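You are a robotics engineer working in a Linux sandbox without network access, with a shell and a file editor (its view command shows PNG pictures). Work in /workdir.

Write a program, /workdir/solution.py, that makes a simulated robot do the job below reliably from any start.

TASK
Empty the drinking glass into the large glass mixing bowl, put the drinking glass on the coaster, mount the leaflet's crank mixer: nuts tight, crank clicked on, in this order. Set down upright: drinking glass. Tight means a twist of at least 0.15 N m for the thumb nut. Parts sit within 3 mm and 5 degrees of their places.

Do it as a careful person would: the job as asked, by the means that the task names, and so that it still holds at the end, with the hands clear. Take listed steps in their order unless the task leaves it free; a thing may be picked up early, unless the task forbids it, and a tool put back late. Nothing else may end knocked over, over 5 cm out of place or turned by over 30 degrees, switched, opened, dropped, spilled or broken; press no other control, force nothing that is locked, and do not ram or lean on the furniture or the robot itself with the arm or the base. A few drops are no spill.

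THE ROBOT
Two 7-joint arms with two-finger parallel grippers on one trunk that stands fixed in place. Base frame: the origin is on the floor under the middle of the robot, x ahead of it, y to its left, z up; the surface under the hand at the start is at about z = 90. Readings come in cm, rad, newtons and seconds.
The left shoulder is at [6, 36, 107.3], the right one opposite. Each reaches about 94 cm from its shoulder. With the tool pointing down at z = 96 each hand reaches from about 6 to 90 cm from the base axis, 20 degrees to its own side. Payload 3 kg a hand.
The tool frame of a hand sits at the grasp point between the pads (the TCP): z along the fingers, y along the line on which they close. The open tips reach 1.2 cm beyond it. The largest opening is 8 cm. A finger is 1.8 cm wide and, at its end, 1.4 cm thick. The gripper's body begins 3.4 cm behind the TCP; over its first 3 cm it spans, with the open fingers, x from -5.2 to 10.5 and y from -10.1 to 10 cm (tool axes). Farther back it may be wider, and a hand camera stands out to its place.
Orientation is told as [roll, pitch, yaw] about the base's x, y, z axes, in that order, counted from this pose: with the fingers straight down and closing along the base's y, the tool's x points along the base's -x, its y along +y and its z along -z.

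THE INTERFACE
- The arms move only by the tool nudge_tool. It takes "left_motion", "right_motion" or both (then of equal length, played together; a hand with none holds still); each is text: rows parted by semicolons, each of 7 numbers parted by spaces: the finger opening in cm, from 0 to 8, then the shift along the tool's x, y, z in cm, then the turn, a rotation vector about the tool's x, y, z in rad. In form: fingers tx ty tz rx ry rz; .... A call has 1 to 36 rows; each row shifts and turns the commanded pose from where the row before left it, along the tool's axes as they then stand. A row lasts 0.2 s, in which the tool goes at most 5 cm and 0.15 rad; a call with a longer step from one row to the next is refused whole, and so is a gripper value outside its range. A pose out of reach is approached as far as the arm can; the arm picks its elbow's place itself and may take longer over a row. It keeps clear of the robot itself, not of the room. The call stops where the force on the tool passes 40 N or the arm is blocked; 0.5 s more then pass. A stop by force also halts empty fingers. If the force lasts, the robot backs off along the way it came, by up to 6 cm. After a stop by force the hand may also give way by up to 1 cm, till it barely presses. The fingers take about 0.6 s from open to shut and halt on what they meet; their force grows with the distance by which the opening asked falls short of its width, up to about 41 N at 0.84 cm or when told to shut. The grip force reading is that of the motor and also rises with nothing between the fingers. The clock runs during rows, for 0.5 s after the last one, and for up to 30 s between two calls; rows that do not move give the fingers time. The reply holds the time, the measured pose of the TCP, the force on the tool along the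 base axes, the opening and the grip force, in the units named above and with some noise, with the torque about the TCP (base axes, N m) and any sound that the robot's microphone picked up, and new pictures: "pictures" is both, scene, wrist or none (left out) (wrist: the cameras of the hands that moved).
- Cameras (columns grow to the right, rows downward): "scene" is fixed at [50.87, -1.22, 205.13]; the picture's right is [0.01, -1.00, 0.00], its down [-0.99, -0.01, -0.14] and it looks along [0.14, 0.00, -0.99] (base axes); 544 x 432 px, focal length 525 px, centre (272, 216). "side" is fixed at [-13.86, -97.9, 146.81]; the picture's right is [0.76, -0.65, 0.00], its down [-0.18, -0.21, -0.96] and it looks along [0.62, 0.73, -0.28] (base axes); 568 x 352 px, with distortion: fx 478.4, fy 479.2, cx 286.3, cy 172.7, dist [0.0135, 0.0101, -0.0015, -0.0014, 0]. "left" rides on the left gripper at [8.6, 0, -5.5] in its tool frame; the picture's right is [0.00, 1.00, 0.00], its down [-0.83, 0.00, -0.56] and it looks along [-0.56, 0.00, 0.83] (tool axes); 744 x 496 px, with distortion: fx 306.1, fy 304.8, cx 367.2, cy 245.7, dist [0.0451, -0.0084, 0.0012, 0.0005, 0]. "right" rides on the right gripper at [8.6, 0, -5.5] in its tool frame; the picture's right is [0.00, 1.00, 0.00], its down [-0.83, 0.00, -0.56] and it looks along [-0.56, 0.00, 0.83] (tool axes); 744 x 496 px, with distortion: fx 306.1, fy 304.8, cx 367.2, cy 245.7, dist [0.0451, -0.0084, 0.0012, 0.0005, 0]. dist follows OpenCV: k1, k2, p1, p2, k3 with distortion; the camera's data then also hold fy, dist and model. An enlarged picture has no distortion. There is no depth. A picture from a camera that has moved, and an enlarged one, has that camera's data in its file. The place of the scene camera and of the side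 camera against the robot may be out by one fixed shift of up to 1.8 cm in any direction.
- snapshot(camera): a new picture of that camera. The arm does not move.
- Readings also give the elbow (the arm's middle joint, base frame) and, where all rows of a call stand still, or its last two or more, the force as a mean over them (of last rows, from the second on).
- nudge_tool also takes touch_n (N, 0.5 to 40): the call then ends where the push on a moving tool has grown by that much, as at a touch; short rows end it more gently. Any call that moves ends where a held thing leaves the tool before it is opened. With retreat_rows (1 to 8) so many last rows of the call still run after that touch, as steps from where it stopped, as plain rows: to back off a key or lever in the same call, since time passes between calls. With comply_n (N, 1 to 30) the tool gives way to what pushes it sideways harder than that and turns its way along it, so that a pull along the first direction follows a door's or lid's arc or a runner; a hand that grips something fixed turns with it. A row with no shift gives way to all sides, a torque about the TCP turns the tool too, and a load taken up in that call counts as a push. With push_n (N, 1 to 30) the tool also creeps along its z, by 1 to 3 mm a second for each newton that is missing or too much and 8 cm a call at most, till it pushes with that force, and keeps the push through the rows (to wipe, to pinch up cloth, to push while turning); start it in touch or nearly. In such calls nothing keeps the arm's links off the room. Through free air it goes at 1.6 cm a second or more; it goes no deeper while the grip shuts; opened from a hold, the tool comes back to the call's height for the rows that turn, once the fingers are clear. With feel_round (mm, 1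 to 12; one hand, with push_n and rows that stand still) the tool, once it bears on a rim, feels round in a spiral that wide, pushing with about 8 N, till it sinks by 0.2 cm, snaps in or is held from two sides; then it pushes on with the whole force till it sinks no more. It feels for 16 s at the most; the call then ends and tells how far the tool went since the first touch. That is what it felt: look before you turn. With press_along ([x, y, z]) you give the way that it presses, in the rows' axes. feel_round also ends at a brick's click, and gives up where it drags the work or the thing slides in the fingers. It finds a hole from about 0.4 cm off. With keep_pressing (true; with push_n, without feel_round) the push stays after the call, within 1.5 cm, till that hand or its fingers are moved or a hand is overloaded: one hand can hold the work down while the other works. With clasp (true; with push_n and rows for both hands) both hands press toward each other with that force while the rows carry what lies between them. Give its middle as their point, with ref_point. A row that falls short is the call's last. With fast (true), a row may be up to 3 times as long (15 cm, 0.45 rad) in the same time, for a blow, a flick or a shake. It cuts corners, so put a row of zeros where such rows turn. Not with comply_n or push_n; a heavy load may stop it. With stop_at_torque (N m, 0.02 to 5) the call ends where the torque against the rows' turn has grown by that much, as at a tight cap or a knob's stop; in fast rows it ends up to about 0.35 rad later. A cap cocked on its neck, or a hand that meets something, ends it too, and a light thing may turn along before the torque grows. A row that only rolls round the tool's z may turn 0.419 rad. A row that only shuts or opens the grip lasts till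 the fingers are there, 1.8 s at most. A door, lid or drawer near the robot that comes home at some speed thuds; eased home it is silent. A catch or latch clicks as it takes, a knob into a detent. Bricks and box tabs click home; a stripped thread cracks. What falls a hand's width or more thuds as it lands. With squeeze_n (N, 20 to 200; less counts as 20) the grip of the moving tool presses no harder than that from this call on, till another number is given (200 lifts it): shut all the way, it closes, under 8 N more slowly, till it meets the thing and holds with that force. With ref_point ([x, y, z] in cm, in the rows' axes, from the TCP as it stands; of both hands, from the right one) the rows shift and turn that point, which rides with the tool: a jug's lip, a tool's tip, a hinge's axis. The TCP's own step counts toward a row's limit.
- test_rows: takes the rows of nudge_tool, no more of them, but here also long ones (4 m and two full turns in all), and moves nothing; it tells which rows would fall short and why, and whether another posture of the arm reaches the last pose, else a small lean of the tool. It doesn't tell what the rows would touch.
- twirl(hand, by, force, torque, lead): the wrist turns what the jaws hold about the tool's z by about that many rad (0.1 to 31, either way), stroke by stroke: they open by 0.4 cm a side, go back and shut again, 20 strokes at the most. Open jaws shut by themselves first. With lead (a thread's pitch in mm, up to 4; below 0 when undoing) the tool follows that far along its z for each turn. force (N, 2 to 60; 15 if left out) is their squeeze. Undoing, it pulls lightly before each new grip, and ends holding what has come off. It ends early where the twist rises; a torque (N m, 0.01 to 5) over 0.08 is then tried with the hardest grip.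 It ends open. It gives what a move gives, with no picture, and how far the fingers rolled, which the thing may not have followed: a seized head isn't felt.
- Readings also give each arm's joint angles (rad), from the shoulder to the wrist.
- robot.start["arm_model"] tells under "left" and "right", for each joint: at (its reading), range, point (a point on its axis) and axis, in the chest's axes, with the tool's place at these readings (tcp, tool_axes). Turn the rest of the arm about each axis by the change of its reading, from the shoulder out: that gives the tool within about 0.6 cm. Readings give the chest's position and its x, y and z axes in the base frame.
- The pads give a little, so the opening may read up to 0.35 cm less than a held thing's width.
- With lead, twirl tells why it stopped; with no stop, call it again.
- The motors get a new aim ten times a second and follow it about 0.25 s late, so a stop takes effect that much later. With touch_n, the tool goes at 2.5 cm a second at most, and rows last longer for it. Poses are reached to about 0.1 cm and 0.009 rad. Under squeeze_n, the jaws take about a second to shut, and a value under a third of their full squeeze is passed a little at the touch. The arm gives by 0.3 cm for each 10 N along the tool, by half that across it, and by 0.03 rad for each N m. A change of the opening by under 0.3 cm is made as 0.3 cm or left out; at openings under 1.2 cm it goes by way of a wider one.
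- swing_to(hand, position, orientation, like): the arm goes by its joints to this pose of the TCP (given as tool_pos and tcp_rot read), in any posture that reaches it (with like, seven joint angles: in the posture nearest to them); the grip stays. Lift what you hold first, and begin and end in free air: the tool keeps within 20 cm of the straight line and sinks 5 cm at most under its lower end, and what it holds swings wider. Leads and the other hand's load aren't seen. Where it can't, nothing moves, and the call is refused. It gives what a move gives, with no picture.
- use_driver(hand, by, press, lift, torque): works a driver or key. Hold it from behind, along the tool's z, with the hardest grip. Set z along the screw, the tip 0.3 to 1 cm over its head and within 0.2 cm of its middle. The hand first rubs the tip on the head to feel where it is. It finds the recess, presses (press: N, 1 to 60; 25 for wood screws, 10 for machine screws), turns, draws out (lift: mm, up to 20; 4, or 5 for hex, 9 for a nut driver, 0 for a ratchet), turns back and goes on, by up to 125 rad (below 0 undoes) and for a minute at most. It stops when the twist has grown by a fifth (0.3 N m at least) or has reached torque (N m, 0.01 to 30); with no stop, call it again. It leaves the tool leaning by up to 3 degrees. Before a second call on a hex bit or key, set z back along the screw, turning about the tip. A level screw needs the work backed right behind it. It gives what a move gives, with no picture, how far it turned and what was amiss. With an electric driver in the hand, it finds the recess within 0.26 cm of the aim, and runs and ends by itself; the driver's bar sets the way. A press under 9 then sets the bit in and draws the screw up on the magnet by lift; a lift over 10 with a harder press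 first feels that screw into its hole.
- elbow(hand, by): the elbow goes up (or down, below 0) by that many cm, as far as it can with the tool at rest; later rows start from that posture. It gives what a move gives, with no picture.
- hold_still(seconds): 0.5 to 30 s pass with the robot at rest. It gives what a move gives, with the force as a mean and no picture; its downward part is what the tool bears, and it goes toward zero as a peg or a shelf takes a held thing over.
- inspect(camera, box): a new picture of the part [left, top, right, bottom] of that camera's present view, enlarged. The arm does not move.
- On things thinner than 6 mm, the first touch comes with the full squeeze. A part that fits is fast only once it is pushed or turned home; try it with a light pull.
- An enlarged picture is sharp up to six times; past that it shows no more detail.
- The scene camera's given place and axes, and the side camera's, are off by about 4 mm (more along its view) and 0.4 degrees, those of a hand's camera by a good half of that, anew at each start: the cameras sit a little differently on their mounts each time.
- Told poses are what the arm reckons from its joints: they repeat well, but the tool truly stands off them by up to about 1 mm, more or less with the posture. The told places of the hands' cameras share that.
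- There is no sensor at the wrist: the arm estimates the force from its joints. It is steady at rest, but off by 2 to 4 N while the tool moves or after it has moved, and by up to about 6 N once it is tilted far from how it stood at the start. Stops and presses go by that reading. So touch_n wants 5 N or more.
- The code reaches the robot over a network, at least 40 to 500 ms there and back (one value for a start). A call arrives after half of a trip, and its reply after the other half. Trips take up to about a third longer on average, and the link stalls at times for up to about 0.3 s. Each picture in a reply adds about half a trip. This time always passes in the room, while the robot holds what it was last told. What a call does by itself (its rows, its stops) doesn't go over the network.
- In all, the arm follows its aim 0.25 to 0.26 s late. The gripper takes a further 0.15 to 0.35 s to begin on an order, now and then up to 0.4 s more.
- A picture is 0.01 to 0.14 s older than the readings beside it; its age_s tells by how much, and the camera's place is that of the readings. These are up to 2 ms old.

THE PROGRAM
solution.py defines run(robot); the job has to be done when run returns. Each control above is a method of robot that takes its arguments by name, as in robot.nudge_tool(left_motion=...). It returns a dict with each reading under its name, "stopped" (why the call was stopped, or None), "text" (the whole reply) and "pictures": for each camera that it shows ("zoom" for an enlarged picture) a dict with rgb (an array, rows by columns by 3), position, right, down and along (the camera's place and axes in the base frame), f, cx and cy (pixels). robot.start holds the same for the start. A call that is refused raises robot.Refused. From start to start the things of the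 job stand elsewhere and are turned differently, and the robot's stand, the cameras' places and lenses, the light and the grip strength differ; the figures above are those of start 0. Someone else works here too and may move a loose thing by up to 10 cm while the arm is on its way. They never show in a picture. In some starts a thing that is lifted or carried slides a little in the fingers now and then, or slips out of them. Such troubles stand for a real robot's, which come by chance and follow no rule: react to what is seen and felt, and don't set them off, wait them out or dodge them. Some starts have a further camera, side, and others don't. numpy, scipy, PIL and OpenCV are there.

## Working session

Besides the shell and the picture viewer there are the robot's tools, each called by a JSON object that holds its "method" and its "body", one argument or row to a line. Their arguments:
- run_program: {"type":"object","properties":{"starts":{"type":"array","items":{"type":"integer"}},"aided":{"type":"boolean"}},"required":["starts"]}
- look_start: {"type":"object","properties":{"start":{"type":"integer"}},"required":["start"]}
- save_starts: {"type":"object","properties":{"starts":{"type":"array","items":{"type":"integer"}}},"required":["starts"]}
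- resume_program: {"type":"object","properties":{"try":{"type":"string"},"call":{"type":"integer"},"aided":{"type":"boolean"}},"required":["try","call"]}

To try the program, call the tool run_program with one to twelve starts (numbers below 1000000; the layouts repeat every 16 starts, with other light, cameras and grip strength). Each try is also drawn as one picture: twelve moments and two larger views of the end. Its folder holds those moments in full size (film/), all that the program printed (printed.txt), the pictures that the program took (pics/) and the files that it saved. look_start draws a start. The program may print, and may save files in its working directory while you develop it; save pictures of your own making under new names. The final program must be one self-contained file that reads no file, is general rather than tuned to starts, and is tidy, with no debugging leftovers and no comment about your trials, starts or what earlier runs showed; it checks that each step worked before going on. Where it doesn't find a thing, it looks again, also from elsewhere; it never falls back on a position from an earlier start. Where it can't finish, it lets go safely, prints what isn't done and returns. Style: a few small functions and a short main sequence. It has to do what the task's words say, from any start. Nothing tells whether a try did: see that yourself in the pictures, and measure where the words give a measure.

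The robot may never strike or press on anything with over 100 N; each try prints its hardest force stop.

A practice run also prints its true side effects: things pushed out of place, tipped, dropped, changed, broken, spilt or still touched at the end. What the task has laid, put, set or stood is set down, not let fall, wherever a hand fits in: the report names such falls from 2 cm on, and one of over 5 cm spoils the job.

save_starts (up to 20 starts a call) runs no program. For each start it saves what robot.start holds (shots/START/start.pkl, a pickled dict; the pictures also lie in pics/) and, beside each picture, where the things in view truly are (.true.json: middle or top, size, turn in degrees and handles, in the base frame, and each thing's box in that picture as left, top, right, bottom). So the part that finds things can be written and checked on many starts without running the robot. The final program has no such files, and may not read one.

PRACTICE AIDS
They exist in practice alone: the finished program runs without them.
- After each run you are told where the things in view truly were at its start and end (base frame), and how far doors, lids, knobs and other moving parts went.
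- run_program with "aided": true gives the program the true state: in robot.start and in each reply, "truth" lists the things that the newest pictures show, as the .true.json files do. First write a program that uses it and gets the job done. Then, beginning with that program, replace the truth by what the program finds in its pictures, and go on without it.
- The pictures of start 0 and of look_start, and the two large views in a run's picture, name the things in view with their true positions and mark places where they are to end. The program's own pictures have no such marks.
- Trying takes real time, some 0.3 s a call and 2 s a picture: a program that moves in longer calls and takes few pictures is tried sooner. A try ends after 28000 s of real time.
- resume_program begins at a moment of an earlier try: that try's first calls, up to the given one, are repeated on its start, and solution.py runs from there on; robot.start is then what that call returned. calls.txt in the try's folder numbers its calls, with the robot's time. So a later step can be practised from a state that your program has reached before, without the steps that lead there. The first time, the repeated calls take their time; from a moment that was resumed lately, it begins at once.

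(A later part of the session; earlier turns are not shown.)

```bash
cd /workdir; wc -l src/*.py; cat dev/drop.py; cat dev/build.py
```

```text
  165 src/a_geo.py
   89 src/b_shapes.py
  129 src/c_vis.py
  292 src/d_find.py
  148 src/e_arm.py
  331 src/f_plan.py
  414 src/g_job.py
  192 src/h_main.py
 1760 total

# ---- injected slip-outs
_send0, _take0 = Arm.send, Cell.take
_D = dict(left=None, n={}, rng=None, cell=None)
def _take1(c, part, plan):
    _D['cell'] = c; rng = _D['rng']
    n = _D['n'].get(part.kind, 0)
    _D['left'] = int(rng.integers(3, 26)) if n < _QUOTA.get(part.kind, 0) and rng.random() < (.9 if n == 0 else .5) else None
    return _take0(c, part, plan)
Cell.take = _take1
def _send1(arm, rows, **o):
    if arm.held and _D['left'] is not None and not o and len(rows) > 1:
        bowl, pose, k = _D['cell'].all('bowl')[0], arm.pose, None
        for i, r in enumerate(rows):
            pose = pose @ shift(*r[:3]) @ turn(r[3:]); _D['left'] -= 1
            near = norm((apply(pose @ arm.grip, arm.held.shape.cloud.mean(0)) - bowl.at)[:2]) < 19 and pose[2, 3] > 102
            if _D['left'] <= 0 or near and arm.held.kind != 'bridge': k = max(0, i - 2 * near); break
        if k is not None:
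            _D['left'] = None; kind = arm.held.kind; _D['n'][kind] = _D['n'].get(kind, 0) + 1
            rows = [*rows[:k + 2]]; w = min(8, arm.width + 2.5)
            text = '; '.join(' '.join(f'{v:.4f}' for v in (0 if i < k else w, *r)) for i, r in enumerate(rows + [(0,) * 6] * 4))
            arm.read(arm.robot.nudge_tool(**{arm.side + '_motion': text}, pictures='none'))
            log('INJECT', kind, 'at', arm.held.middle)
            _send0(arm, [(0, 0, 0, 0, 0, 0)]); arm.reply['stopped'] = 'the held thing left the tool'
            return arm.reply
    return _send0(arm, rows, **o)
Arm.send = _send1
_run1 = run
def run(robot):
    global _QUOTA
    seed = int(abs(robot.start['pictures']['left']['rgb'].astype(int).sum())); _D['rng'] = np.random.default_rng(seed)
    keep, _QUOTA = _VARIANTS[seed % len(_VARIANTS)]
    STEPS[:] = [STEPS[i] for i in keep]; log('VARIANT', keep, _QUOTA)
    _run1(robot)
import sys, glob, base64, pickle, argparse
a = argparse.ArgumentParser(); a.add_argument('--resume'); a.add_argument('--drop'); a.add_argument('--last', type=int, default=99); a.add_argument('--final', action='store_true'); a.add_argument('-v', action='store_true'); a = a.parse_args()
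src = ''.join(open(f).read() for f in sorted(glob.glob('/workdir/src/[a-z]_*.py')))
if not a.final:
    st = open(a.resume, 'rb').read() if a.resume else b''
    if st: print('resume at call', pickle.loads(st)['calls'])
    src += f"\n_RESUME = {base64.b64encode(st)!r}\n_LAST = {a.last}\n_VERBOSE = {a.v}\n" + open('/workdir/dev/hooks.py').read()
    if a.drop: src += f"\n_VARIANTS = {a.drop}\n" + open('/workdir/dev/drop.py').read()
compile(src, 'solution.py', 'exec')
open('/workdir/solution.py', 'w').write(src)
```

```bash
cd /workdir; cat src/a_geo.py src/b_shapes.py src/c_vis.py
```

```text
"""Pours the glass into the bowl, sets it on the coaster and mounts the crank mixer.

Lengths are in cm and angles in rad. A pose is a 4 x 4 matrix in the base frame.
Things are found by fitting their shapes to the pictures of the hand cameras.
"""
from collections import namedtuple
from functools import lru_cache
from itertools import accumulate, compress, product

import cv2
import numpy as np
from numpy import cos, pi, radians, sin
from numpy.linalg import inv, norm
from scipy.ndimage import map_coordinates
from scipy.spatial import ConvexHull, cKDTree

TABLE = 90.0
X, Y, Z = np.eye(3)


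class Trouble(Exception):
    """A step did not work."""


# ---------------------------------------------------------------- poses

def turn(axis, angle=1.0):
    pose = np.eye(4)
    pose[:3, :3] = cv2.Rodrigues(np.asarray(axis, float) * angle)[0]
    return pose


def shift(x=0.0, y=0.0, z=0.0):
    pose = np.eye(4)
    pose[:3, 3] = x, y, z
    return pose


def frame(axes, origin):
    return np.r_[np.transpose([*axes, origin]), [[0, 0, 0, 1]]]


def about(point, pose):
    return shift(*point) @ pose @ shift(*-np.asarray(point, float))


def apply(pose, points):
    return np.asarray(points, float) @ pose[:3, :3].T + pose[:3, 3]


def place(pose):
    return pose[:3, 3]


def rotvec(pose, start=np.eye(4)):
    return cv2.Rodrigues(pose[:3, :3] @ start[:3, :3].T)[0].ravel()


def heading(vector):
    return np.arctan2(vector[1], vector[0])


def unit(vectors):
    return vectors / (norm(vectors, axis=-1, keepdims=True) + 1e-12)


def tool_pose(position, yaw=0.0, pitch=0.0, roll=0.0):
    return shift(*position) @ turn(Z, yaw) @ turn(Y, pitch) @ turn(X, roll) @ turn(Y, pi)


def between(start, end, step, angle):
    """Poses on the straight way from start (left out) to end."""
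    way, spin = place(end) - place(start), rotvec(end, start)
    count = int(max(norm(way) / step, norm(spin) / angle)) + 1
    return [shift(*way * t) @ about(place(start), turn(spin, t)) @ start for t in np.arange(1, count + 1) / count]


# ---------------------------------------------------------------- shapes

def circle(radius, z, x=0.0, y=0.0, count=24, start=0.0, end=2 * pi):
    angles = np.linspace(start, end, count, endpoint=end - start < 6)
    return np.c_[x + radius * cos(angles), y + radius * sin(angles), np.full(count, z)]


def lathe(*profile, x=0.0, y=0.0, count=24):
    return np.vstack([circle(radius, z, x, y, count) for radius, z in profile])


def box(xs, ys, zs):
    xs, ys, zs = [(-v, v) if np.isscalar(v) else v for v in (xs, ys, zs)]
    return np.array(list(product(xs, ys, zs)), float)


def hull_edges(points, spacing):
    """Face planes of a convex piece, and samples of its edges: point, tangent, both normals, length."""
    hull = ConvexHull(points)
    samples = []
    for face, corners in enumerate(hull.simplices):
        for k, other in enumerate(hull.neighbors[face]):
            first, second = hull.equations[[face, other], :3]
            if face < other and first @ second < 0.99999:
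                a, b = points[np.delete(corners, k)]
                count = int(norm(b - a) / spacing) + 1
                samples += [[*a + (b - a) * (i + 0.5) / count, *unit(b - a), *first, *second, norm(b - a) / count]
                            for i in range(count)]
    return np.unique(hull.equations.round(5), axis=0), np.array(samples)


def loop_edges(loop):
    """Samples of a closed line on a face, which looks up if the line runs anticlockwise."""
    sides = np.roll(loop, -1, 0) - loop
    normals = np.tile(Z * np.sign(np.cross(*sides[:2])[2]), (len(loop), 2))
    return np.c_[loop + sides / 2, unit(sides), normals, norm(sides, axis=1)]


PLAIN, DARK, RED, RIM, HIDDEN = range(5)


class Shape:
    """Convex pieces and lines on them, each with its tone, and further points that are in the way."""

    def __init__(self, pieces=(), lines=(), bulk=(), spacing=0.3):
        self.solids, samples, tones, sharp = [], [np.zeros((0, 13))], [], []
        for tone, points in pieces:
            planes, edges = hull_edges(points, spacing)
            middle = points.mean(0)
            self.solids.append((planes, middle, norm(points - middle, axis=1).max()))
            samples.append(edges)
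            tones += [tone] * len(edges)
            sharp += list((edges[:, 6:9] * edges[:, 9:12]).sum(1) < 0.75)
        for tone, loop in lines:
            samples.append(loop_edges(loop))
            tones += [tone] * len(loop)
            sharp += [True] * len(loop)
        self.edges, self.tones, self.sharp = np.vstack(samples), np.array(tones), np.array(sharp, bool)
        self.corners = np.vstack([*[points for _, points in pieces], *bulk])
        cloud = np.vstack([self.edges[:, :3], *bulk])
        self.cloud = cloud[np.unique((cloud / 0.45).round(), axis=0, return_index=True)[1]]

    def distance(self, points, reach):
        """How near the points come to the pieces, up to reach."""
        for planes, middle, radius in self.solids:
            near = points[((points - middle) ** 2).sum(1) < (radius + reach) ** 2]
            if len(near):
                reach = min(reach, (near @ planes[:, :3].T + planes[:, 3]).max(1).min())
        return reach

    def hides(self, points, eye, swell=-0.03):
        """Which of the points lie behind a piece, as seen from eye."""
        hidden = np.zeros(len(points), bool)
        rays = points - eye
        for planes, middle, radius in self.solids:
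            near = norm(np.cross(unit(rays), middle - eye), axis=1) < radius + 1
            slope = rays[near] @ planes[:, :3].T + 1e-9
            meet = (swell - planes[:, 3] - planes[:, :3] @ eye) / slope
            hidden[near] |= np.where(slope < 0, meet, 0).max(1) < np.where(slope > 0, meet, 1).min(1).clip(None, 1)
        return hidden

    def outline(self, eye):
        """Indices of the edge samples seen from eye, and which of them lie on the silhouette."""
        rays = eye - self.edges[:, :3]
        first, second = (rays * self.edges[:, 6:9]).sum(1) > 0, (rays * self.edges[:, 9:12]).sum(1) > 0
        seen = np.flatnonzero(((first != second) | (first & self.sharp) | (self.tones == RIM)) & (self.tones != HIDDEN))
        seen = seen[~self.hides(self.edges[seen, :3], eye)]
        return seen, (first != second)[seen]


def both_ends(items):
    return items + [(tone, points * [-1, -1, 1]) for tone, points in items]


def arc_piece(inner, outer, low, high, start, end):
    return np.vstack([circle(r, z, count=3, start=start, end=end) for r in (inner, outer) for z in (low, high)])


def bowl_shape(radius, rim, height):
    def wall(levels, count):
        shares = np.interp(levels, [0, 0.15, 0.3, 0.5, 0.75, 1], [0.45, 0.62, 0.75, 0.87, 0.96, 1])
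        return lathe(*zip(radius * shares, height * np.array(levels)), count=count)
    return Shape([(HIDDEN, wall([0, 0.3, 0.6, 0.87], 20))], [(RIM, circle(rim, height - 0.15, count=120))],
                 [wall(np.linspace(0, 1, 14), 120)], spacing=4)


def board_shape(length, width, *pieces):
    top = list(product(np.arange(-length / 2, length / 2, 0.8), np.arange(-width / 2, width / 2, 0.8), [0.8]))
    return Shape([(PLAIN, box(length / 2, width / 2, (0, 0.8))), *pieces], bulk=[top], spacing=0.5)


def leaflet_shape():
    """A leaning sheet, known by its edges and by the first and the last of its pictures."""
    face = shift(-9.65) @ turn(Y, -pi / 3)
    prints = [circle(4.2, 0, 6.9, -15.1, 40), circle(4.45, 0, 0, 15.1, 40) * [0.78, 1, 1] + 19.5 * X]
    sheet = list(product(np.linspace(0, 30.6, 36), np.linspace(-21, 21, 50), [0]))
    return Shape([(PLAIN, apply(face, box((0.4, 30.6), 21, (-0.1, 0))))], [(PLAIN, apply(face, loop)) for loop in prints * 2],
                 [apply(face, sheet)], spacing=1)


STUD, HOLE = 8.2, 2.15

# Small features that matter are listed several times, to weigh more in a fit.
SHAPES = {
    'bridge': Shape(both_ends([(PLAIN, lathe((0.9, 0), (0.9, 0.6), x=STUD)),
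                               *[(PLAIN, lathe((0.3, 0.6), (0.3, 2.65), (0.2, 2.8), x=STUD, count=12))] * 6,
                               *[(HIDDEN, arc_piece(inner, 12.2, low, high, start, start + 0.24))
                                 for inner, low, high in ((10.4, -1, -0.4), (11.65, -2.2, -1)) for start in (-0.36, -0.12, 0.12)]])
                    + [(PLAIN, box(10.8, 2.4, (-1, 0)))],
                    both_ends([(PLAIN, circle(1.575, 0, HOLE, count=36)), *[(PLAIN, circle(1.575, -1, HOLE, count=36)[::-1])] * 3])),
    'gearbox': Shape([(RED, box(9.6, 2, (0, 0.4))),
                      (RED, np.vstack([box(4.04 - inset, 2.07 - inset, (0.4, z))
                                       for inset, z in ((0, 2.6), (0.07, 2.82), (0.24, 2.95), (0.44, 2.97))])),
                      (PLAIN, lathe((1.1, 3), (1.1, 3.28))), (PLAIN, lathe((0.49, 3.28), (0.49, 4.55), (0.38, 4.7)))],
                     both_ends([(PLAIN, circle(0.39, 0.4, STUD, count=16)), (PLAIN, circle(0.39, 0, STUD, count=16)[::-1])]) * 5),
    'beater': Shape([(DARK, lathe((1.88, 0), (1.88, 0.4))), (DARK, lathe((1.5, 0), (1.5, -0.85), (1.2, -1.4))),
                     (PLAIN, lathe((0.7, 0.4), (0.7, 1.85), (0.45, 2.1), count=16)),
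                     (PLAIN, lathe((0.25, -1.4), (0.25, -3.85), count=12)),
                     (PLAIN, lathe((0.25, -3.85), (1.05, -5.5), (1.35, -6.9), (1.35, -8.1), (0.88, -9.2), (0.1, -9.6), count=16))]),
    'nut': Shape([(DARK, lathe((1.33, 0.62), (1.33, 1.48), (1.24, 1.6))), (HIDDEN, lathe((0.7, 0), (0.7, 0.62), count=12))],
                 [(PLAIN, circle(0.32, 1.6, count=12))] * 3),
    'crank': Shape([(PLAIN, lathe((1.1, 0), (1.1, 1.9))), (PLAIN, box((0.85, 6.25), 0.65, (0, 1.1))),
                    (DARK, lathe((0.65, 1.1), (1.2, 3.3), (1.2, 4.05), (0.8, 4.6), x=5.6))]),
    'glass': Shape([(HIDDEN, lathe((3, 0), (4.06, 10.6)))], [(RIM, circle(4.0, 10.8, count=72))]),
    'bowl': bowl_shape(11.4, 11.08, 10.3),
    'side bowl': bowl_shape(9.9, 9.7, 9.0),
    'coaster': Shape([(PLAIN, lathe((4.8, 0), (4.8, 0.6), count=48))]),
    'mixer board': board_shape(34, 23, (PLAIN, box((3.8, 15.8), (-8.4, -4), (10.7, 11.2))),
                               *[(PLAIN, box(0.27, 0.27, (0.8, 10.7)) + (9.8 + x, y - 6.2, 0))
                                 for x, y in product((-5.7, 5.7), (-1.9, 1.9))]),
    'crank board': board_shape(13, 15, *[(PLAIN, lathe((0.25, 0.8), (0.25, 1.6), x=-3.5, y=y, count=8)) for y in (-3.5, 3.5)]),
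    'leaflet': leaflet_shape(),
}

# Points just off a nut's two ends, and whether it is brass there or black.
NUT_MARKS = lathe((0.5, -0.1), (0.8, 0.3), (1.05, 0.52), (0.55, 1.7), count=12)
BRASS = NUT_MARKS[:, 2] < 0.4

PALM = Shape([(HIDDEN, points) for points in (
    np.r_[box(1.8, 9.6, (-3.4, -3.4)), box(2.1, 10.2, (-4.4, -10.7))], box((-5.2, -2), 1.6, (-8.4, -4.4)),
    box((7.3, 10.9), 1.3, (-8.6, -4.9)), np.r_[box((2, 4), 0.8, (-10.7, -9)), box((8, 9), 0.8, (-8.6, -7))],
    lathe((4.6, -9.5), (4.6, -17), count=12), box(3, 9.5, (-16, -10.7)))], spacing=2)


CAMERA = (8.6, 0, -5.5)


@lru_cache
def fingers(opening):
    pad = box(0.9, (0, 1.35), (-0.6, 1.2))
    shank = np.r_[box(0.9, (0.7, 1.35), (-0.6, -0.6)), box(1.05, (0.7, 2.45), (-2.2, -3.4))]
    return Shape(both_ends([(HIDDEN, points + Y * opening / 2) for points in (pad, shank)]), spacing=2)


# The dark sides of the open pads that face the camera, without their ragged inner edges.
OPEN_PADS = Shape([(DARK, box((0.89, 0.9), (4.2 * side, 4.87 * side), (-0.56, 0.92))) for side in (1, -1)], spacing=0.05)
OPEN_PADS.tones[abs(OPEN_PADS.edges[:, 1]) < 4.25] = HIDDEN


# ---------------------------------------------------------------- pictures

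class View:
    """A picture with its camera's pose and the things that may hide others in it."""

    def __init__(self, picture, correction=np.eye(4), screens=()):
        self.camera = correction @ frame([picture[key] for key in ('right', 'down', 'along')], picture['position'])
        self.eye = place(self.camera)
        self.focal = np.array([picture['f'], picture.get('fy', picture['f'])])
        self.centre = np.array([picture['cx'], picture['cy']]) - 0.5
        self.lens = picture.get('dist', np.zeros(5))
        self.image = np.log(picture['rgb'].astype(np.float32) + 16)
        self.screens, self.layers = list(screens), {}

    def project(self, points):
        local = (points - self.eye) @ self.camera[:3, :3]
        x, y = np.moveaxis((local[..., :2] / np.maximum(local[..., 2:], 0.1)).clip(-2, 2), -1, 0)
        k1, k2, p1, p2, _ = self.lens
        r2 = x * x + y * y
        scale = 1 + k1 * r2 + k2 * r2 * r2 + 2 * (p1 * y + p2 * x)
        return (np.stack([x * scale + p2 * r2, y * scale + p1 * r2], -1) * self.focal + self.centre).astype(np.float32)

    def sees(self, points, screens=()):
        pixels = self.project(points)
        seen = ((pixels > 2) & (pixels < np.array(self.image.shape[1::-1]) - 3)).all(1)
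        for shape, pose in [*self.screens, *screens]:
            seen[seen] = ~shape.hides(apply(inv(pose), points[seen]), apply(inv(pose), self.eye), 0.06)
        return seen

    def sample(self, pixels, level=0):
        """The log colours at the pixels, blurred over some 2 ** (level / 2) of them."""
        if level not in self.layers:
            self.layers[level] = cv2.GaussianBlur(self.image, None, 0.7 * 2 ** (level / 2))
        return cv2.remap(self.layers[level], pixels, None, cv2.INTER_LINEAR, borderMode=cv2.BORDER_REPLICATE)


OFFSETS = np.arange(-13, 14)


def match_edges(shape, pose, view, spread, screens=()):
    """For each edge sample in view: its place, the direction across it, how far off the
    picture shows an edge, that edge's strength (0 to 1) and the length that the sample stands for."""
    index, on_outline = shape.outline(apply(inv(pose), view.eye))
    seen = view.sees(apply(pose, shape.edges[index, :3]), screens)
    edges, tones, on_outline = shape.edges[index[seen]], shape.tones[index[seen]], on_outline[seen]
    if len(edges) < 3:
        return np.zeros((0, 9))
    points, tangents = apply(pose, edges[:, :3]), edges[:, 3:6] @ pose[:3, :3].T
    rays = points - view.eye
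    across = np.cross(unit(rays), tangents)
    lengths = edges[:, 12] * norm(across, axis=1)
    across = unit(across) * np.sign((across * ((edges[:, 6:9] + edges[:, 9:12]) @ pose[:3, :3].T)).sum(1) + 1e-9)[:, None]
    pixel = np.median(rays @ view.camera[:3, 2]) / view.focal[0]
    step = max(spread / 4, 0.6 * pixel, 0.05 * (tones == RIM).any())
    lines = points[:, None] + OFFSETS[:, None] * step * across[:, None]
    level = int(max(0, 2 * np.log2(step / pixel / 0.7)))
    slide = 2 * step * tangents[:, None]
    before, after = view.sample(view.project(lines - slide), level), view.sample(view.project(lines + slide), level)
    colours = (before + after + view.sample(view.project(lines), level)) / 3
    change = colours[:, 4:] - colours[:, :-4]
    tone = np.where(on_outline | (tones == RIM), tones, PLAIN)[:, None]
    ridge = cv2.blur(colours.mean(2), (3, 1))
    ridge = cv2.morphologyEx(ridge, cv2.MORPH_BLACKHAT, np.ones((1, int(0.45 / step) * 2 + 3)))[:, 2:-2]
    response = np.select([tone == DARK, tone == RED, tone == RIM],
                         [change.mean(2), change[..., 1] - change[..., 0], cv2.blur(ridge, (int(0.15 / step) * 2 + 1, 1))],
                         norm(change, axis=2) / 1.7)
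    left, middle, right = response[:, :-2], response[:, 1:-1], response[:, 2:]
    contrast = (middle - 0.5 * norm(after - before, axis=2)[:, 3:-3] / 1.7).clip(0)
    strength = np.where((middle > left) & (middle >= right), contrast ** 2, 0)
    strength /= strength + np.where(tone == PLAIN, 0.07, 0.2) ** 2
    offsets = step * (OFFSETS[3:-3] + ((left - right) / (2 * (left + right - 2 * middle) - 1e-9)).clip(-0.5, 0.5))
    best = np.arange(len(points)), (strength * np.exp(-0.5 * (offsets / (6 * step)) ** 2)).argmax(1)
    return np.c_[points, across, offsets[best], strength[best], lengths]


def support(matches, tolerance, expected=0.0):
    """The share of a shape's visible edges that the pictures bear out. What they lack of an expected length counts as chance."""
    agree = matches[:, 7] * np.exp(-0.5 * (matches[:, 6] / tolerance) ** 2)
    lack = max(0, expected - matches[:, 8].sum())
    return (agree @ matches[:, 8] + 0.25 * lack) / (matches[:, 8].sum() + lack + 2)


def miscolour(pose, view, screens):
    """The share of a nut that the view shows in the wrong colour for a pose."""
    points = apply(pose, NUT_MARKS)
    seen = view.sees(points, [*screens, (SHAPES['nut'], pose)])
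    brass = view.sample(view.project(points[None]))[0] @ [1, 0, -1] > 0.55
    return (brass != BRASS)[seen].sum() / (seen.sum() + 4)


def by_colour(pose, score, views, screens):
    """A nut's outline is much the same either way up, so its brass end decides. Returns the pose and support."""
    poses = pose, pose @ about(1.07 * Z, turn(X, pi))
    wrong = [np.mean([miscolour(pose, view, screens) for view in views]) for pose in poses]
    flipped = int(wrong[1] < wrong[0] - 0.2)
    return poses[flipped], score - max(0, wrong[flipped] - 0.2)


def likeliest(shape, guesses, views, expected=0.0):
    """The guessed poses, those first that the views roughly bear out."""
    return sorted(guesses, key=lambda guess: -support(np.vstack([match_edges(shape, guess, view, 0.3) for view in views]), 0.3, expected))


def fit(shape, guess, views, doubt, spreads=(0.5, 0.25, 0.12, 0.06), axes=None, screens=()):
    """The pose near guess that suits the views best, and its support.

    doubt: how far guess may be off along and about the axes (the base's, if none are given)."""
    axes = shift(*place(guess)) if axes is None else axes
    change, pose = np.zeros(6), guess
    for spread in np.repeat(spreads, 2):
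        matches = np.vstack([match_edges(shape, pose, view, spread, screens) for view in views])
        points, across = apply(inv(axes), matches[:, :3]), matches[:, 3:6] @ axes[:3, :3]
        slopes, step = np.c_[across, np.cross(points - change[:3], across)], np.zeros(6)
        for _ in range(4):
            left = matches[:, 6] - slopes @ step
            weights = matches[:, 7] * matches[:, 8] / (1 + (left / spread * 1.5) ** 2) ** 2 / spread ** 2
            prior = np.asarray(doubt, float) ** -2
            step = np.linalg.solve((slopes.T * weights) @ slopes + np.diag(prior),
                                   (slopes.T * weights) @ matches[:, 6] - prior * change)
        change = change + step
        pose = axes @ shift(*change[:3]) @ turn(change[3:]) @ inv(axes) @ guess
    matches[:, 6] -= slopes @ step
    score = support(matches, max(spreads[-1], 0.08))
    if shape is SHAPES['nut']:
        return by_colour(pose, score, views, screens)
    # Upside down, the bridge hides its studs and is all too easy to fit.
    return pose, score - 0.17 * (shape is SHAPES['bridge'] and pose[2, 2] < 0)
```

```bash
cd /workdir; cat src/d_find.py src/e_arm.py
```

```text
# ---------------------------------------------------------------- finding things

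CELL = 0.3
GRID = np.stack(np.meshgrid(np.arange(26, 116, CELL), np.arange(-72, 72, CELL), indexing='ij'), -1)


def stands_out(colours, size, how):
    return cv2.morphologyEx(colours.mean(2), how, np.ones((int(size / CELL) | 1,) * 2))


CUES = {
    'dark': lambda c: stands_out(c, 6, cv2.MORPH_BLACKHAT) * 2.5 - 0.8,
    'line': lambda c: stands_out(c, 1.2, cv2.MORPH_BLACKHAT) * 5 - 0.2,
    'faint line': lambda c: stands_out(c, 1.2, cv2.MORPH_BLACKHAT) * 16 - 0.5,
    'busy': lambda c: stands_out(c, 1.6, cv2.MORPH_GRADIENT) * 12 - 1.6,
    'white': lambda c: c.mean(2) * 1.5 + 0.3,
    'red': lambda c: (c @ [1, -1, 0] - abs(c @ [0, 1, -1])) * 2.5,
    'tan': lambda c: c @ [2.5, 0, -2.5],
    'green': lambda c: np.where(abs(c @ [1, 0, -1]) < 0.3, c @ [-8, 16, -8] + 0.2, 0),
}


def overhead(views, z, cue, screens=()):
    """A map of how strongly the views show a cue at height z."""
    points = np.dstack([GRID, np.full(GRID.shape[:2], z)])
    coarse = points[2::4, 2::4]
    total, count = 0, 0.5
    for view in views:
        seen = view.sees(coarse.reshape(-1, 3), screens).reshape(coarse.shape[:2]) & (norm(coarse - view.eye, axis=2) < 62)
        seen = cv2.resize(seen.astype(np.float32), GRID.shape[1::-1]) > 0.99
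        colours = view.sample(view.project(points), 1)
        total = total + seen * CUES[cue](colours - np.median(colours[seen][::7], axis=0)).clip(0, 1)
        count = count + seen
    return (total / count).astype(np.float32)


def peaks(chart, size, count, least=0.1):
    """Poses on the table where a map looks like a ring or disc (outer, inner radius) or a bar ([length, width])."""
    bar = isinstance(size, list)
    span = np.arange(-(reach := int((norm(size) / 2 if bar else size[0]) / CELL) + 6), reach + 1) * CELL
    x, y = np.meshgrid(span, span, indexing='ij')
    yaws = np.linspace(0, pi, int(size[0] * max(1, 2 / size[1])), endpoint=False) if bar else [0.0]
    scores = []
    for yaw in yaws:
        if bar:
            out = np.maximum(abs(x * cos(yaw) + y * sin(yaw)) - size[0] / 2, abs(y * cos(yaw) - x * sin(yaw)) - size[1] / 2)
        else:
            out = np.maximum(np.hypot(x, y) - size[0], size[1] - np.hypot(x, y))
        inside, around = (out <= 0) & (out > -2.5), (out > 0.3) & (out < 1.5)
        scores.append(cv2.filter2D(chart, -1, (inside / inside.sum() - around / around.sum()).astype(np.float32)))
    best, found = np.max(scores, 0), []
    while len(found) < count and best.max() > least:
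        at = np.unravel_index(best.argmax(), best.shape)
        found.append(shift(*GRID[at], TABLE) @ turn(Z, yaws[int(np.argmax([score[at] for score in scores]))]))
        best[norm(GRID - GRID[at], axis=2) < max(2, 0.3 * size[0])] = 0
    return found


def slanted_bars(charts, size, count, near):
    """Poses near a point at which maps for each cm of height look like a bar ([length, width]), level or not."""
    def poses(x, y, z, yaw, pitch):
        along, across = np.c_[cos(yaw) * cos(pitch), sin(yaw) * cos(pitch), sin(pitch)], np.c_[-sin(yaw), cos(yaw), 0 * yaw]
        return np.stack([along, across, np.c_[x, y, z]], 1)

    def scores(bars):
        cells = ((probes @ poses(*bars.T) - [*GRID[0, 0], 0]) / [CELL, CELL, 1]).T
        return weights @ map_coordinates(charts, cells, order=1, mode='nearest')
    probes = np.array(list(product(np.linspace(-0.56, 0.56, 11) * size[0], np.multiply((-0.75, -0.3, 0.3, 0.75), size[1]), [1])))
    inside = (abs(probes[:, :2]) < np.divide(size, 2)).all(1)
    weights, chance = inside / inside.sum() - ~inside / (~inside).sum(), np.random.default_rng(0)
    low, high = (*near[:2] - 18, 1, 0, -0.8), (*near[:2] + 18, 14, pi, 0.8)
    bars = chance.uniform(low, high, (40000, 5))
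    bars = bars[scores(bars).argsort()[-1000:]]
    for spread in np.geomspace(1.5, 0.2, 40):
        others = (bars + chance.normal(0, spread, bars.shape) * [1, 1, 1, 0.1, 0.1]).clip(low, high)
        bars = np.where((scores(others) > scores(bars))[:, None], others, bars)
    bars, found = bars[scores(bars).argsort()], []
    while len(found) < count and len(bars):
        along, across, at = poses(*bars.T)[-1]
        found.append(frame([along, across, np.cross(along, across)], at + TABLE * Z))
        bars = bars[norm(bars[:, :3] - at, axis=1) > 5]
    return found


ROUND = ('beater', 'nut', 'glass', 'bowl', 'side bowl', 'coaster')
TUMBLING = ('beater', 'crank')
MATS = {'mixer board': 0.8, 'crank board': 0.8, 'coaster': 0.6}


def all_ways(pose, count):
    return [turn(Z, angle) @ pose for angle in np.arange(count) * 2 * pi / count]


def resting(kind, pose):
    """The pose, moved so that such a thing stands with its middle on the origin."""
    points = apply(pose, SHAPES[kind].corners)
    return shift(*-(points.min(0) + points.max(0))[:2] / 2, -points[:, 2].min()) @ pose


def stands_level(kind, pose):
    return kind not in TUMBLING and pose[2, 2] > 0.994


def doubt_of(kind, pose):
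    """How far a thing may be off a known pose, along and about the base's axes."""
    return [0.6, 0.6, 0.08, 0.004, 0.004, 0.1] if stands_level(kind, pose) else [0.6, 0.6, 0.2, 0.09, 0.09, 0.1]


FALLEN_NUT = [pose for tilt, count in ((0.78, 8), (pi / 2, 8), (pi, 1)) for pose in all_ways(resting('nut', turn(Y, tilt)), count)]


class Thing:
    """base: the thing on which it has been seated, if any."""

    def __init__(self, kind, pose, score=1.0):
        self.kind, self.shape, self.pose, self.score = kind, SHAPES[kind], pose, score
        self.base, self.tight = None, False

    def settle(self, things):
        """Lets the thing rest on the table or a mat, and gives a lying beater a level y axis."""
        if self.kind != 'beater' and self.pose[2, 2] > 0.994:
            self.pose = shift(*self.at) @ turn(Z, heading(self.pose[:3, 0]))
        points = apply(self.pose, self.shape.corners)
        heights = points[:, 2] - TABLE
        for mat in [thing for thing in things if thing.kind in MATS and self.kind not in MATS]:
            heights -= MATS[mat.kind] * (abs(apply(inv(mat.pose), points)[:, :2]) < mat.shape.corners.max(0)[:2]).all(1)
        if abs(heights.min()) < 0.7 and not self.hangs:
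            self.pose = shift(z=-heights.min()) @ self.pose
        if self.kind == 'beater' and not self.hangs:
            self.pose = self.pose @ turn(Z, heading(-self.pose[2]))

    def refit(self, views, doubt, screens, axes=None, guess=None):
        """The pose near the known one that suits the views, and its support. A round thing keeps its spin."""
        guess = self.pose if guess is None else guess
        pose, score = fit(self.shape, guess, views, doubt, axes=axes, screens=screens)
        return pose @ turn(Z, rotvec(inv(pose) @ guess)[2] * (self.kind in ROUND)), score

    def search(self, views, screens):
        """The best of the fits from the known pose and, if that has little support, from poses round it."""
        finds = [self.refit(views, doubt_of(self.kind, self.pose), screens)]
        if finds[0][1] < 0.62:
            guesses = [shift(*apply(spin, 0.5 * X)) @ self.pose for spin in all_ways(shift(), 6)]
            if self.kind in TUMBLING:
                guesses += [about(self.at, turn(Z, angle)) @ self.pose for angle in (0.2, -0.2)]
            if self.kind == 'nut' and not self.base:
                foot = shift(*self.middle[:2], apply(self.pose, self.shape.corners)[:, 2].min())
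                guesses += [foot @ rest for rest in (shift(), *FALLEN_NUT)]
            finds += [self.refit(views, doubt_of(self.kind, guess), screens, guess=guess) for guess in guesses]
        return max(finds, key=lambda find: find[1] + 0.03 * (find is finds[0]))

    def distance(self, pose):
        """How far the thing is from a pose, at its farthest corner."""
        return norm(apply(self.pose, self.shape.corners) - apply(pose, self.shape.corners), axis=1).max()

    @property
    def hangs(self):
        return self.kind == 'beater' and self.pose[2, 2] > 0.7

    @property
    def at(self):
        return place(self.pose)

    @property
    def middle(self):
        return apply(self.pose, self.shape.cloud.mean(0))


# For each kind: the cue that shows it, at what height and size, the number of places to try,
# the poses that it may have there, and how far it may then be off in height and in tilt.
LOOKS = {
    'bowl': [('line', 10.2, (11.4, 10.8), 2, [shift()], 0.15, 0.003)],
    'side bowl': [('line', 8.9, (10, 9.4), 4, [shift()], 0.15, 0.003)],
    'leaflet': [('faint line', 0, [42, 1], 8, [turn(Z, -pi / 2) @ shift(9.65, y) for y in range(-13, 14)], 0.1, 0.003)],
    'mixer board': [('green', 0.8, [34, 23], 3, all_ways(shift(), 2), 0.1, 0.003)],
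    'crank board': [('green', 0.8, [15, 13], 4, all_ways(shift(), 4), 0.1, 0.003)],
    'bridge': [('white', 3, [21.6, 4.8], 5, [shift(x, 0, 2.8) for x in range(-5, 6)], 0.5, 0.03)],
    'gearbox': [('red', 1.3, [19.2, 4], 3, [shift(z=0.6)], 0.5, 0.03)],
    'glass': [('line', 10.8, (4.25, 3.7), 4, [shift(z=0.2)], 0.3, 0.003)],
    'coaster': [('tan', 0.6, (4.8, 0), 4, [shift()], 0.1, 0.003)],
    'beater': [('dark', 1.9, (1.5, 0), 14, all_ways(shift(z=2.3) @ turn(Y, 1.5) @ shift(z=0.55), 16), 0.5, 0.1),
               ('dark', 11.2, (1.9, 0), 8, [shift(z=11.2), shift(z=10.4)], 0.5, 0.2)],
    'crank': [('dark', 1.9, (1.5, 0), 14, all_ways(shift(-5.6, 0, 0.7), 18)
               + all_ways(shift(z=1.9) @ turn(X, 1.43) @ shift(-5.6, 0, -3), 18)
               + all_ways(shift(z=1.9) @ turn(X, -1.43) @ shift(-5.6, 0, -3), 18), 0.4, 0.08)],
    'nut': [('dark', 1.9, (1.5, 0), 14, [shift(z=0.6)], 0.5, 0.02)],
    'fallen nut': [('dark', 1.9, (1.5, 0), 14, [shift(z=0.4) @ pose for pose in FALLEN_NUT], 0.5, 0.15),
                   ('dark', 13.8, (1.5, 0), 6, [shift(z=12.6) @ pose for pose in (shift(), *FALLEN_NUT)], 0.5, 0.15)],
    'fallen crank': [('dark', 19, (1.5, 0), 4, all_ways(shift(-5.6, 0, 15.8), 18), 0.5, 0.1)],
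}
# For the long parts, which may come to lie any way on other things: cue, size and the height of what it shows.
BARS = {'bridge': ('white', [21.6, 4.8], -0.5), 'gearbox': ('red', [19.2, 4], 1.2)}
OPAQUE = ('bowl', 'leaflet', 'mixer board', 'bridge', 'gearbox')


def screens_of(things):
    return [(thing.shape, thing.pose) for thing in things if thing.kind in OPAQUE]


def best_views(views, point, count, screens):
    clear = [view for view in views if view.sees(point + np.eye(3) + 0.3 * Z, screens).all()]
    return sorted(clear, key=lambda view: norm(view.eye - point))[:count]


def usual_trials(looks, views, screens, spots):
    """Guessed poses, their doubt and views of them for each place where a cue shows. spots keeps the places of each cue."""
    for cue, z, size, count, poses, rise, tilt in looks:
        hiding, least = (screens, 0.2) if cue == 'dark' else ((), 0.02)
        if (key := (cue, z, str(size))) not in spots:
            spots[key] = peaks(overhead(views, TABLE + z, cue, hiding), size, count, least)
        for spot in spots[key]:
            yield spot @ poses, [1.5, 1.5, rise, tilt, tilt, 0.2], best_views(views, place(spot) + z * Z, 5, hiding)


def tumbled_trials(old, views):
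    """As usual_trials, for a long part in any pose near the one in which it was lost."""
    cue, size, middle = BARS[old.kind]
    for bar in slanted_bars(np.dstack([overhead(views, TABLE + z, cue) for z in range(17)]), size, 3, old.at):
        for roll in radians(range(0, 360, 30)):
            guesses = [bar @ shift(x, 0, z) @ turn(X, roll) @ shift(z=-middle) for x, z in product(range(-4, 5, 2), (-1, 0, 1))]
            yield guesses, [2, 2, 2, 0.3, 0.3, 0.3], best_views(views, place(bar), 5, ())


def candidates(kind, trials, known):
    """The best fits of a kind that come of the trials."""
    shape, screens = SHAPES[kind], screens_of(known)
    rough = [(*fit(shape, guess, near[:3], doubt, (0.7, 0.35), screens=screens), near, doubt)
             for guesses, doubt, near in trials if len(near) > 1 for guess in likeliest(shape, guesses, near[:2])[:3]]
    rough = [trial for trial in sorted(rough, key=lambda trial: -trial[1])
             if np.mean([view.sees(apply(trial[0], shape.edges[::5, :3]), screens) for view in trial[2]]) > 0.25
             and not any(overlap(Thing(kind, trial[0]), other) for other in known)]
    return [Thing(kind, *fit(shape, pose, near, doubt, (0.3, 0.2, 0.12), screens=screens))
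            for pose, _, near, doubt in rough[:12 if kind == 'beater' else 6]]


# What is sought, in this order; the kinds of which there are two; the support that a find needs.
SOUGHT = [['bowl', 'side bowl'], ['leaflet'], ['mixer board'], ['crank board'], ['bridge'], ['gearbox'], ['coaster'],
          ['glass'], ['crank', 'nut', 'beater'], ['fallen nut', 'fallen crank']]
TWINS = ('side bowl', 'nut', 'beater')
NEEDED = {'bowl': 0.25, 'side bowl': 0.22, 'leaflet': 0.3, 'mixer board': 0.35, 'crank board': 0.4, 'bridge': 0.45,
          'gearbox': 0.38, 'coaster': 0.35, 'glass': 0.3, 'crank': 0.4, 'nut': 0.36, 'beater': 0.25}


def overlap(one, other):
    points = apply(inv(other.pose) @ one.pose, one.shape.edges[::3, :3])
    if one.kind == other.kind or 'bowl' in one.kind and 'bowl' in other.kind:
        return norm(one.middle - other.middle) < (2 if one.kind in ('nut', 'beater') else 10)
    return other.kind not in (*MATS, 'bowl') and other.shape.distance(points, 0) < -0.4


def believable(thing, things, missed):
    """Whether a find has the support that it needs, a place of its own and something to rest on."""
    strayed = min([norm((thing.middle - old.middle)[:2]) for old in missed if old.kind == thing.kind], default=0) > 30
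    if thing.score < NEEDED[thing.kind] + 0.14 * strayed or any(overlap(thing, other) for other in things):
        return False
    cloud = apply(thing.pose, thing.shape.cloud)
    return (apply(thing.pose, thing.shape.corners)[:, 2].min() < TABLE + 1.5 and not thing.hangs
            or any(cKDTree(apply(other.pose, other.shape.cloud)).query(cloud)[0].min() < 1.5 for other in things))


def find_things(views, known, missed):
    """The known things and all others that the views show. missed: things where they were last known."""
    def lacking(kind):
        return sum(thing.kind == kind for thing in things) < 1 + (kind in TWINS)
    things, spots = list(known), {}
    for group in SOUGHT:
        finds = [thing for name in group if lacking(kind := name.removeprefix('fallen '))
                 for thing in candidates(kind, usual_trials(LOOKS[name], views, screens_of(things), spots), things)]
        for old in [old for old in missed if old.kind in group and old.kind in BARS and lacking(old.kind)][-1:]:
            finds += candidates(old.kind, tumbled_trials(old, views), things)
        for thing in sorted(finds, key=lambda find: -find.score):
            if lacking(thing.kind) and believable(thing, things, missed):
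                thing.settle(things)
                things.append(thing)
    return things


def find_clutter(views, things):
    """Points on all else that lies on the table, taken to be round in section, and places where the table is bare."""
    busy = np.minimum(overhead(views, TABLE + 1, 'busy'), overhead(views, TABLE + 3, 'busy')) > 0.35
    clouds = [apply(thing.pose, thing.shape.cloud) for thing in things]
    for thing, cloud in zip(things, clouds):
        blur = 2 if thing.kind in MATS else np.clip(0.6 * (cloud[:, 2].max() - TABLE), 2.5, 6)
        busy[busy] = cKDTree(cloud[:, :2]).query(GRID[busy], distance_upper_bound=blur)[0] > blur
    busy = cv2.morphologyEx(busy.astype(np.uint8), cv2.MORPH_CLOSE, np.ones((13, 13)))
    depths = CELL * cv2.distanceTransform(busy, cv2.DIST_L2, 3).clip(0, 3.3 / CELL)
    radii = cv2.dilate(depths, np.ones((19, 19)))
    spots = np.dstack([GRID, radii + np.sqrt(depths * (2 * radii - depths))])[::3, ::3][(busy * radii)[::3, ::3] > 0.75]
    places = np.array(list(product(range(35, 58, 2), range(-32, 33, 2))))
    space = cKDTree(np.vstack([spots, *clouds])[:, :2]).query(places)[0]
    return np.vstack([spots * [1, 1, share] + TABLE * Z for share in (0.33, 0.67, 1)]), places[space > min(9, space.max() - 1)]


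# ---------------------------------------------------------------- the arms

HOME = [0, -0.8, -0.2, 2.3, -0.1, 1.6, -0.1]


class Arm:
    """An arm with its kinematics, its camera and the thing that it holds.

    grip: the held thing's pose in the tool's frame. exit: the way out while the hand is round a thing at rest."""

    def __init__(self, robot, side):
        start, model = robot.start, robot.start['arm_model'][side]
        chest = frame(start['chest axes'], start['chest position'])
        self.robot, self.side, self.sign = robot, side, 1 if side == 'left' else -1
        self.zero, self.limits = np.array(model['at']), np.array(model['range']) + [0.1, -0.1]
        self.limits[3, 0] = 0.6
        self.pivots, self.axes = apply(chest, model['point']), unit(np.array(model['axis'])) @ chest[:3, :3].T
        self.twists = np.array([np.pad(np.cross(axis, [X, Y, Z, -pivot]).T, ((0, 1), (0, 0)))
                                for axis, pivot in zip(self.axes, self.pivots)])
        self.tip = chest @ frame(model['tool_axes'], model['tcp'])
        self.park = tool_pose((35, 45 * self.sign, 125))
        self.held = self.held_width = self.grasp = self.grip = None
        self.opening, self.correction, self.exit = 8.0, np.eye(4), []
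        self.read(start)

    def read(self, reply):
        self.reply, self.joints = reply, np.array(reply[self.side + '_joint angles'])
        self.pose = tool_pose(reply[self.side + '_tool_pos'], *reply[self.side + '_tcp_rot'][::-1])
        self.width = reply[self.side + '_opening']
        if self.held:
            self.held.pose = self.pose @ self.grip
        return reply

    def forward(self, joints):
        """The tool's pose and each joint's pivot and axis."""
        angles = (joints - self.zero)[:, None, None]
        turns = np.eye(4) + sin(angles) * self.twists + (1 - cos(angles)) * self.twists @ self.twists
        links = np.array(list(accumulate(turns, np.matmul)))
        pivots, axes = np.einsum('nij,knj->kni', links[:, :3, :3], [self.pivots, self.axes])
        return links[-1] @ self.tip, pivots + links[:, :3, 3], axes

    def solve(self, goal, joints):
        """The joint angles with which the arm comes to goal from these, or None."""
        for _ in range(14):
            pose, pivots, axes = self.forward(joints)
            error = np.r_[(place(goal) - place(pose)) / 30, rotvec(goal, pose)]
            if norm(error) < 0.003:
                return joints
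            slopes = np.c_[np.cross(axes, place(pose) - pivots) / 30, axes]
            free = (2 * abs(self.limits.T - joints).min(0)).clip(0.05, 1)[:, None] * slopes
            step = free @ np.linalg.solve(slopes.T @ free + 1e-3 * np.eye(6), error * min(1, 0.4 / norm(error)))
            joints = (joints + step).clip(*self.limits.T)

    def stretch(self, tool):
        """How far the wrist is from the shoulder."""
        return norm(apply(tool, -21 * Z) - self.pivots[0])

    def rows(self, way, step, angle):
        poses = [self.pose]
        for pose in way:
            poses += between(poses[-1], pose, step, angle)
        return [[*place(change), *rotvec(change)] for change in inv(poses[:-1]) @ poses[1:]]

    def motion(self, rows):
        return {self.side + '_motion': '; '.join(' '.join(f'{value:.4f}' for value in (self.opening, *row)) for row in rows)}

    def reaches(self, way):
        """Whether the robot says that the arm can follow a way from where it is."""
        rows = np.array(self.rows(way, 100, 2))[:36]
        allowed = (norm(rows[:, :3], axis=1).cumsum() < 390) & (norm(rows[:, 3:], axis=1).cumsum() < 12)
        return 'short' not in self.robot.test_rows(**self.motion(rows[allowed]))['text']

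    def send(self, rows, **options):
        return self.read(self.robot.nudge_tool(**self.motion(rows), pictures='none', **options))

    def move(self, *way, step=4.0, angle=0.12, **options):
        """Goes through the poses. Tells whether it came through without a stop."""
        rows = self.rows(way, step, angle)
        for first in range(0, len(rows), 36):
            if self.send(rows[first:first + 36], **options)['stopped']:
                return False
        return norm(place(self.pose) - place(way[-1])) < 1.5

    def go(self, *way, **options):
        if not self.move(*way, **options) and (self.reply['stopped'] or not self.move(way[-1], **options)):
            raise Trouble(f"the {self.side} arm fell short: {self.reply['stopped'] or 'out of reach'}")

    def feel(self, *way, step=0.25):
        """Goes gently through the poses, up to a touch. Tells how far short of the last one it stopped."""
        self.move(*way, step=step, angle=0.03, touch_n=6)
        return norm(place(self.pose) - place(way[-1]))

    def creep(self, pose):
        """Feels its way to a pose and tells whether it got there. One touch alone may be noise."""
        return any(self.feel(pose) < 0.6 for _ in range(2))

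    def drag(self, move, force):
        """Shifts the hand with what it is round, up to a force. Tells how far it came."""
        start = place(self.pose)
        self.move(shift(*move) @ self.pose, step=0.4, touch_n=force)
        self.exit = [shift(*place(self.pose) - start) @ pose for pose in self.exit]
        return (place(self.pose) - start) * [1, 1, 0]

    def swing_home(self):
        """Rises clear of the table and goes by the joints to the parking place, in the usual posture."""
        self.move(shift(z=max(0, 123 - self.pose[2, 3])) @ self.pose)
        if self.pose[2, 3] < 117:
            raise Trouble(f'the {self.side} arm cannot rise')
        self.read(self.robot.swing_to(hand=self.side, position=place(self.park).tolist(), orientation=[0, 0, 0], like=HOME))

    def spare_roll(self):
        """How far the wrist can still roll back and on about the tool's z."""
        tool, _, axes = self.forward(self.joints)
        return np.sort((self.limits[6] + [0.15, -0.15] - self.joints[6]) * np.sign(axes[6] @ tool[:3, 2]))

    def roll(self, angle, step=0.4, sink=0.0, **options):
        count = int(abs(angle) / step) + 1
        return self.send([(0, 0, sink, 0, 0, 0)] + [(0, 0, 0, 0, 0, angle / count)] * count, **options)

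    def set_fingers(self, opening):
        self.opening = min(opening, 8)
        self.send(np.zeros((1, 6)))

    @property
    def load(self):
        return self.held and (self.held.shape, self.grip)

    @property
    def glass_slipped(self):
        return self.held.kind == 'glass' and self.held.distance(self.pose @ inv(self.grasp.pose)) > 1.2

    def snapshot(self):
        return self.robot.snapshot(camera=self.side)['pictures'][self.side]

    def view(self, picture, pose, with_load=True):
        screens = [(fingers(round(self.width, 1)), pose)]
        if with_load and self.held and self.held.kind != 'glass':
            screens.append((self.held.shape, pose @ self.grip))
        return View(picture, pose @ self.correction @ inv(pose), screens)

    def calibrate(self, shots):
        """Finds the camera's true place from pictures of the open fingers, each with the tool's pose."""
        views = [View(picture, inv(pose)) for picture, pose in shots]
        fits = [fit(OPEN_PADS, shift(*views[0].camera[:3, 2] * depth), views, [0.5] * 3 + [0.003] * 3,
                    (0.5, 0.25, 0.12, 0.06, 0.03), shift(*views[0].eye)) for depth in (0, -0.5, 0.5, -1, 1)]
        self.correction = inv(max(fits, key=lambda found: found[1])[0])
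```

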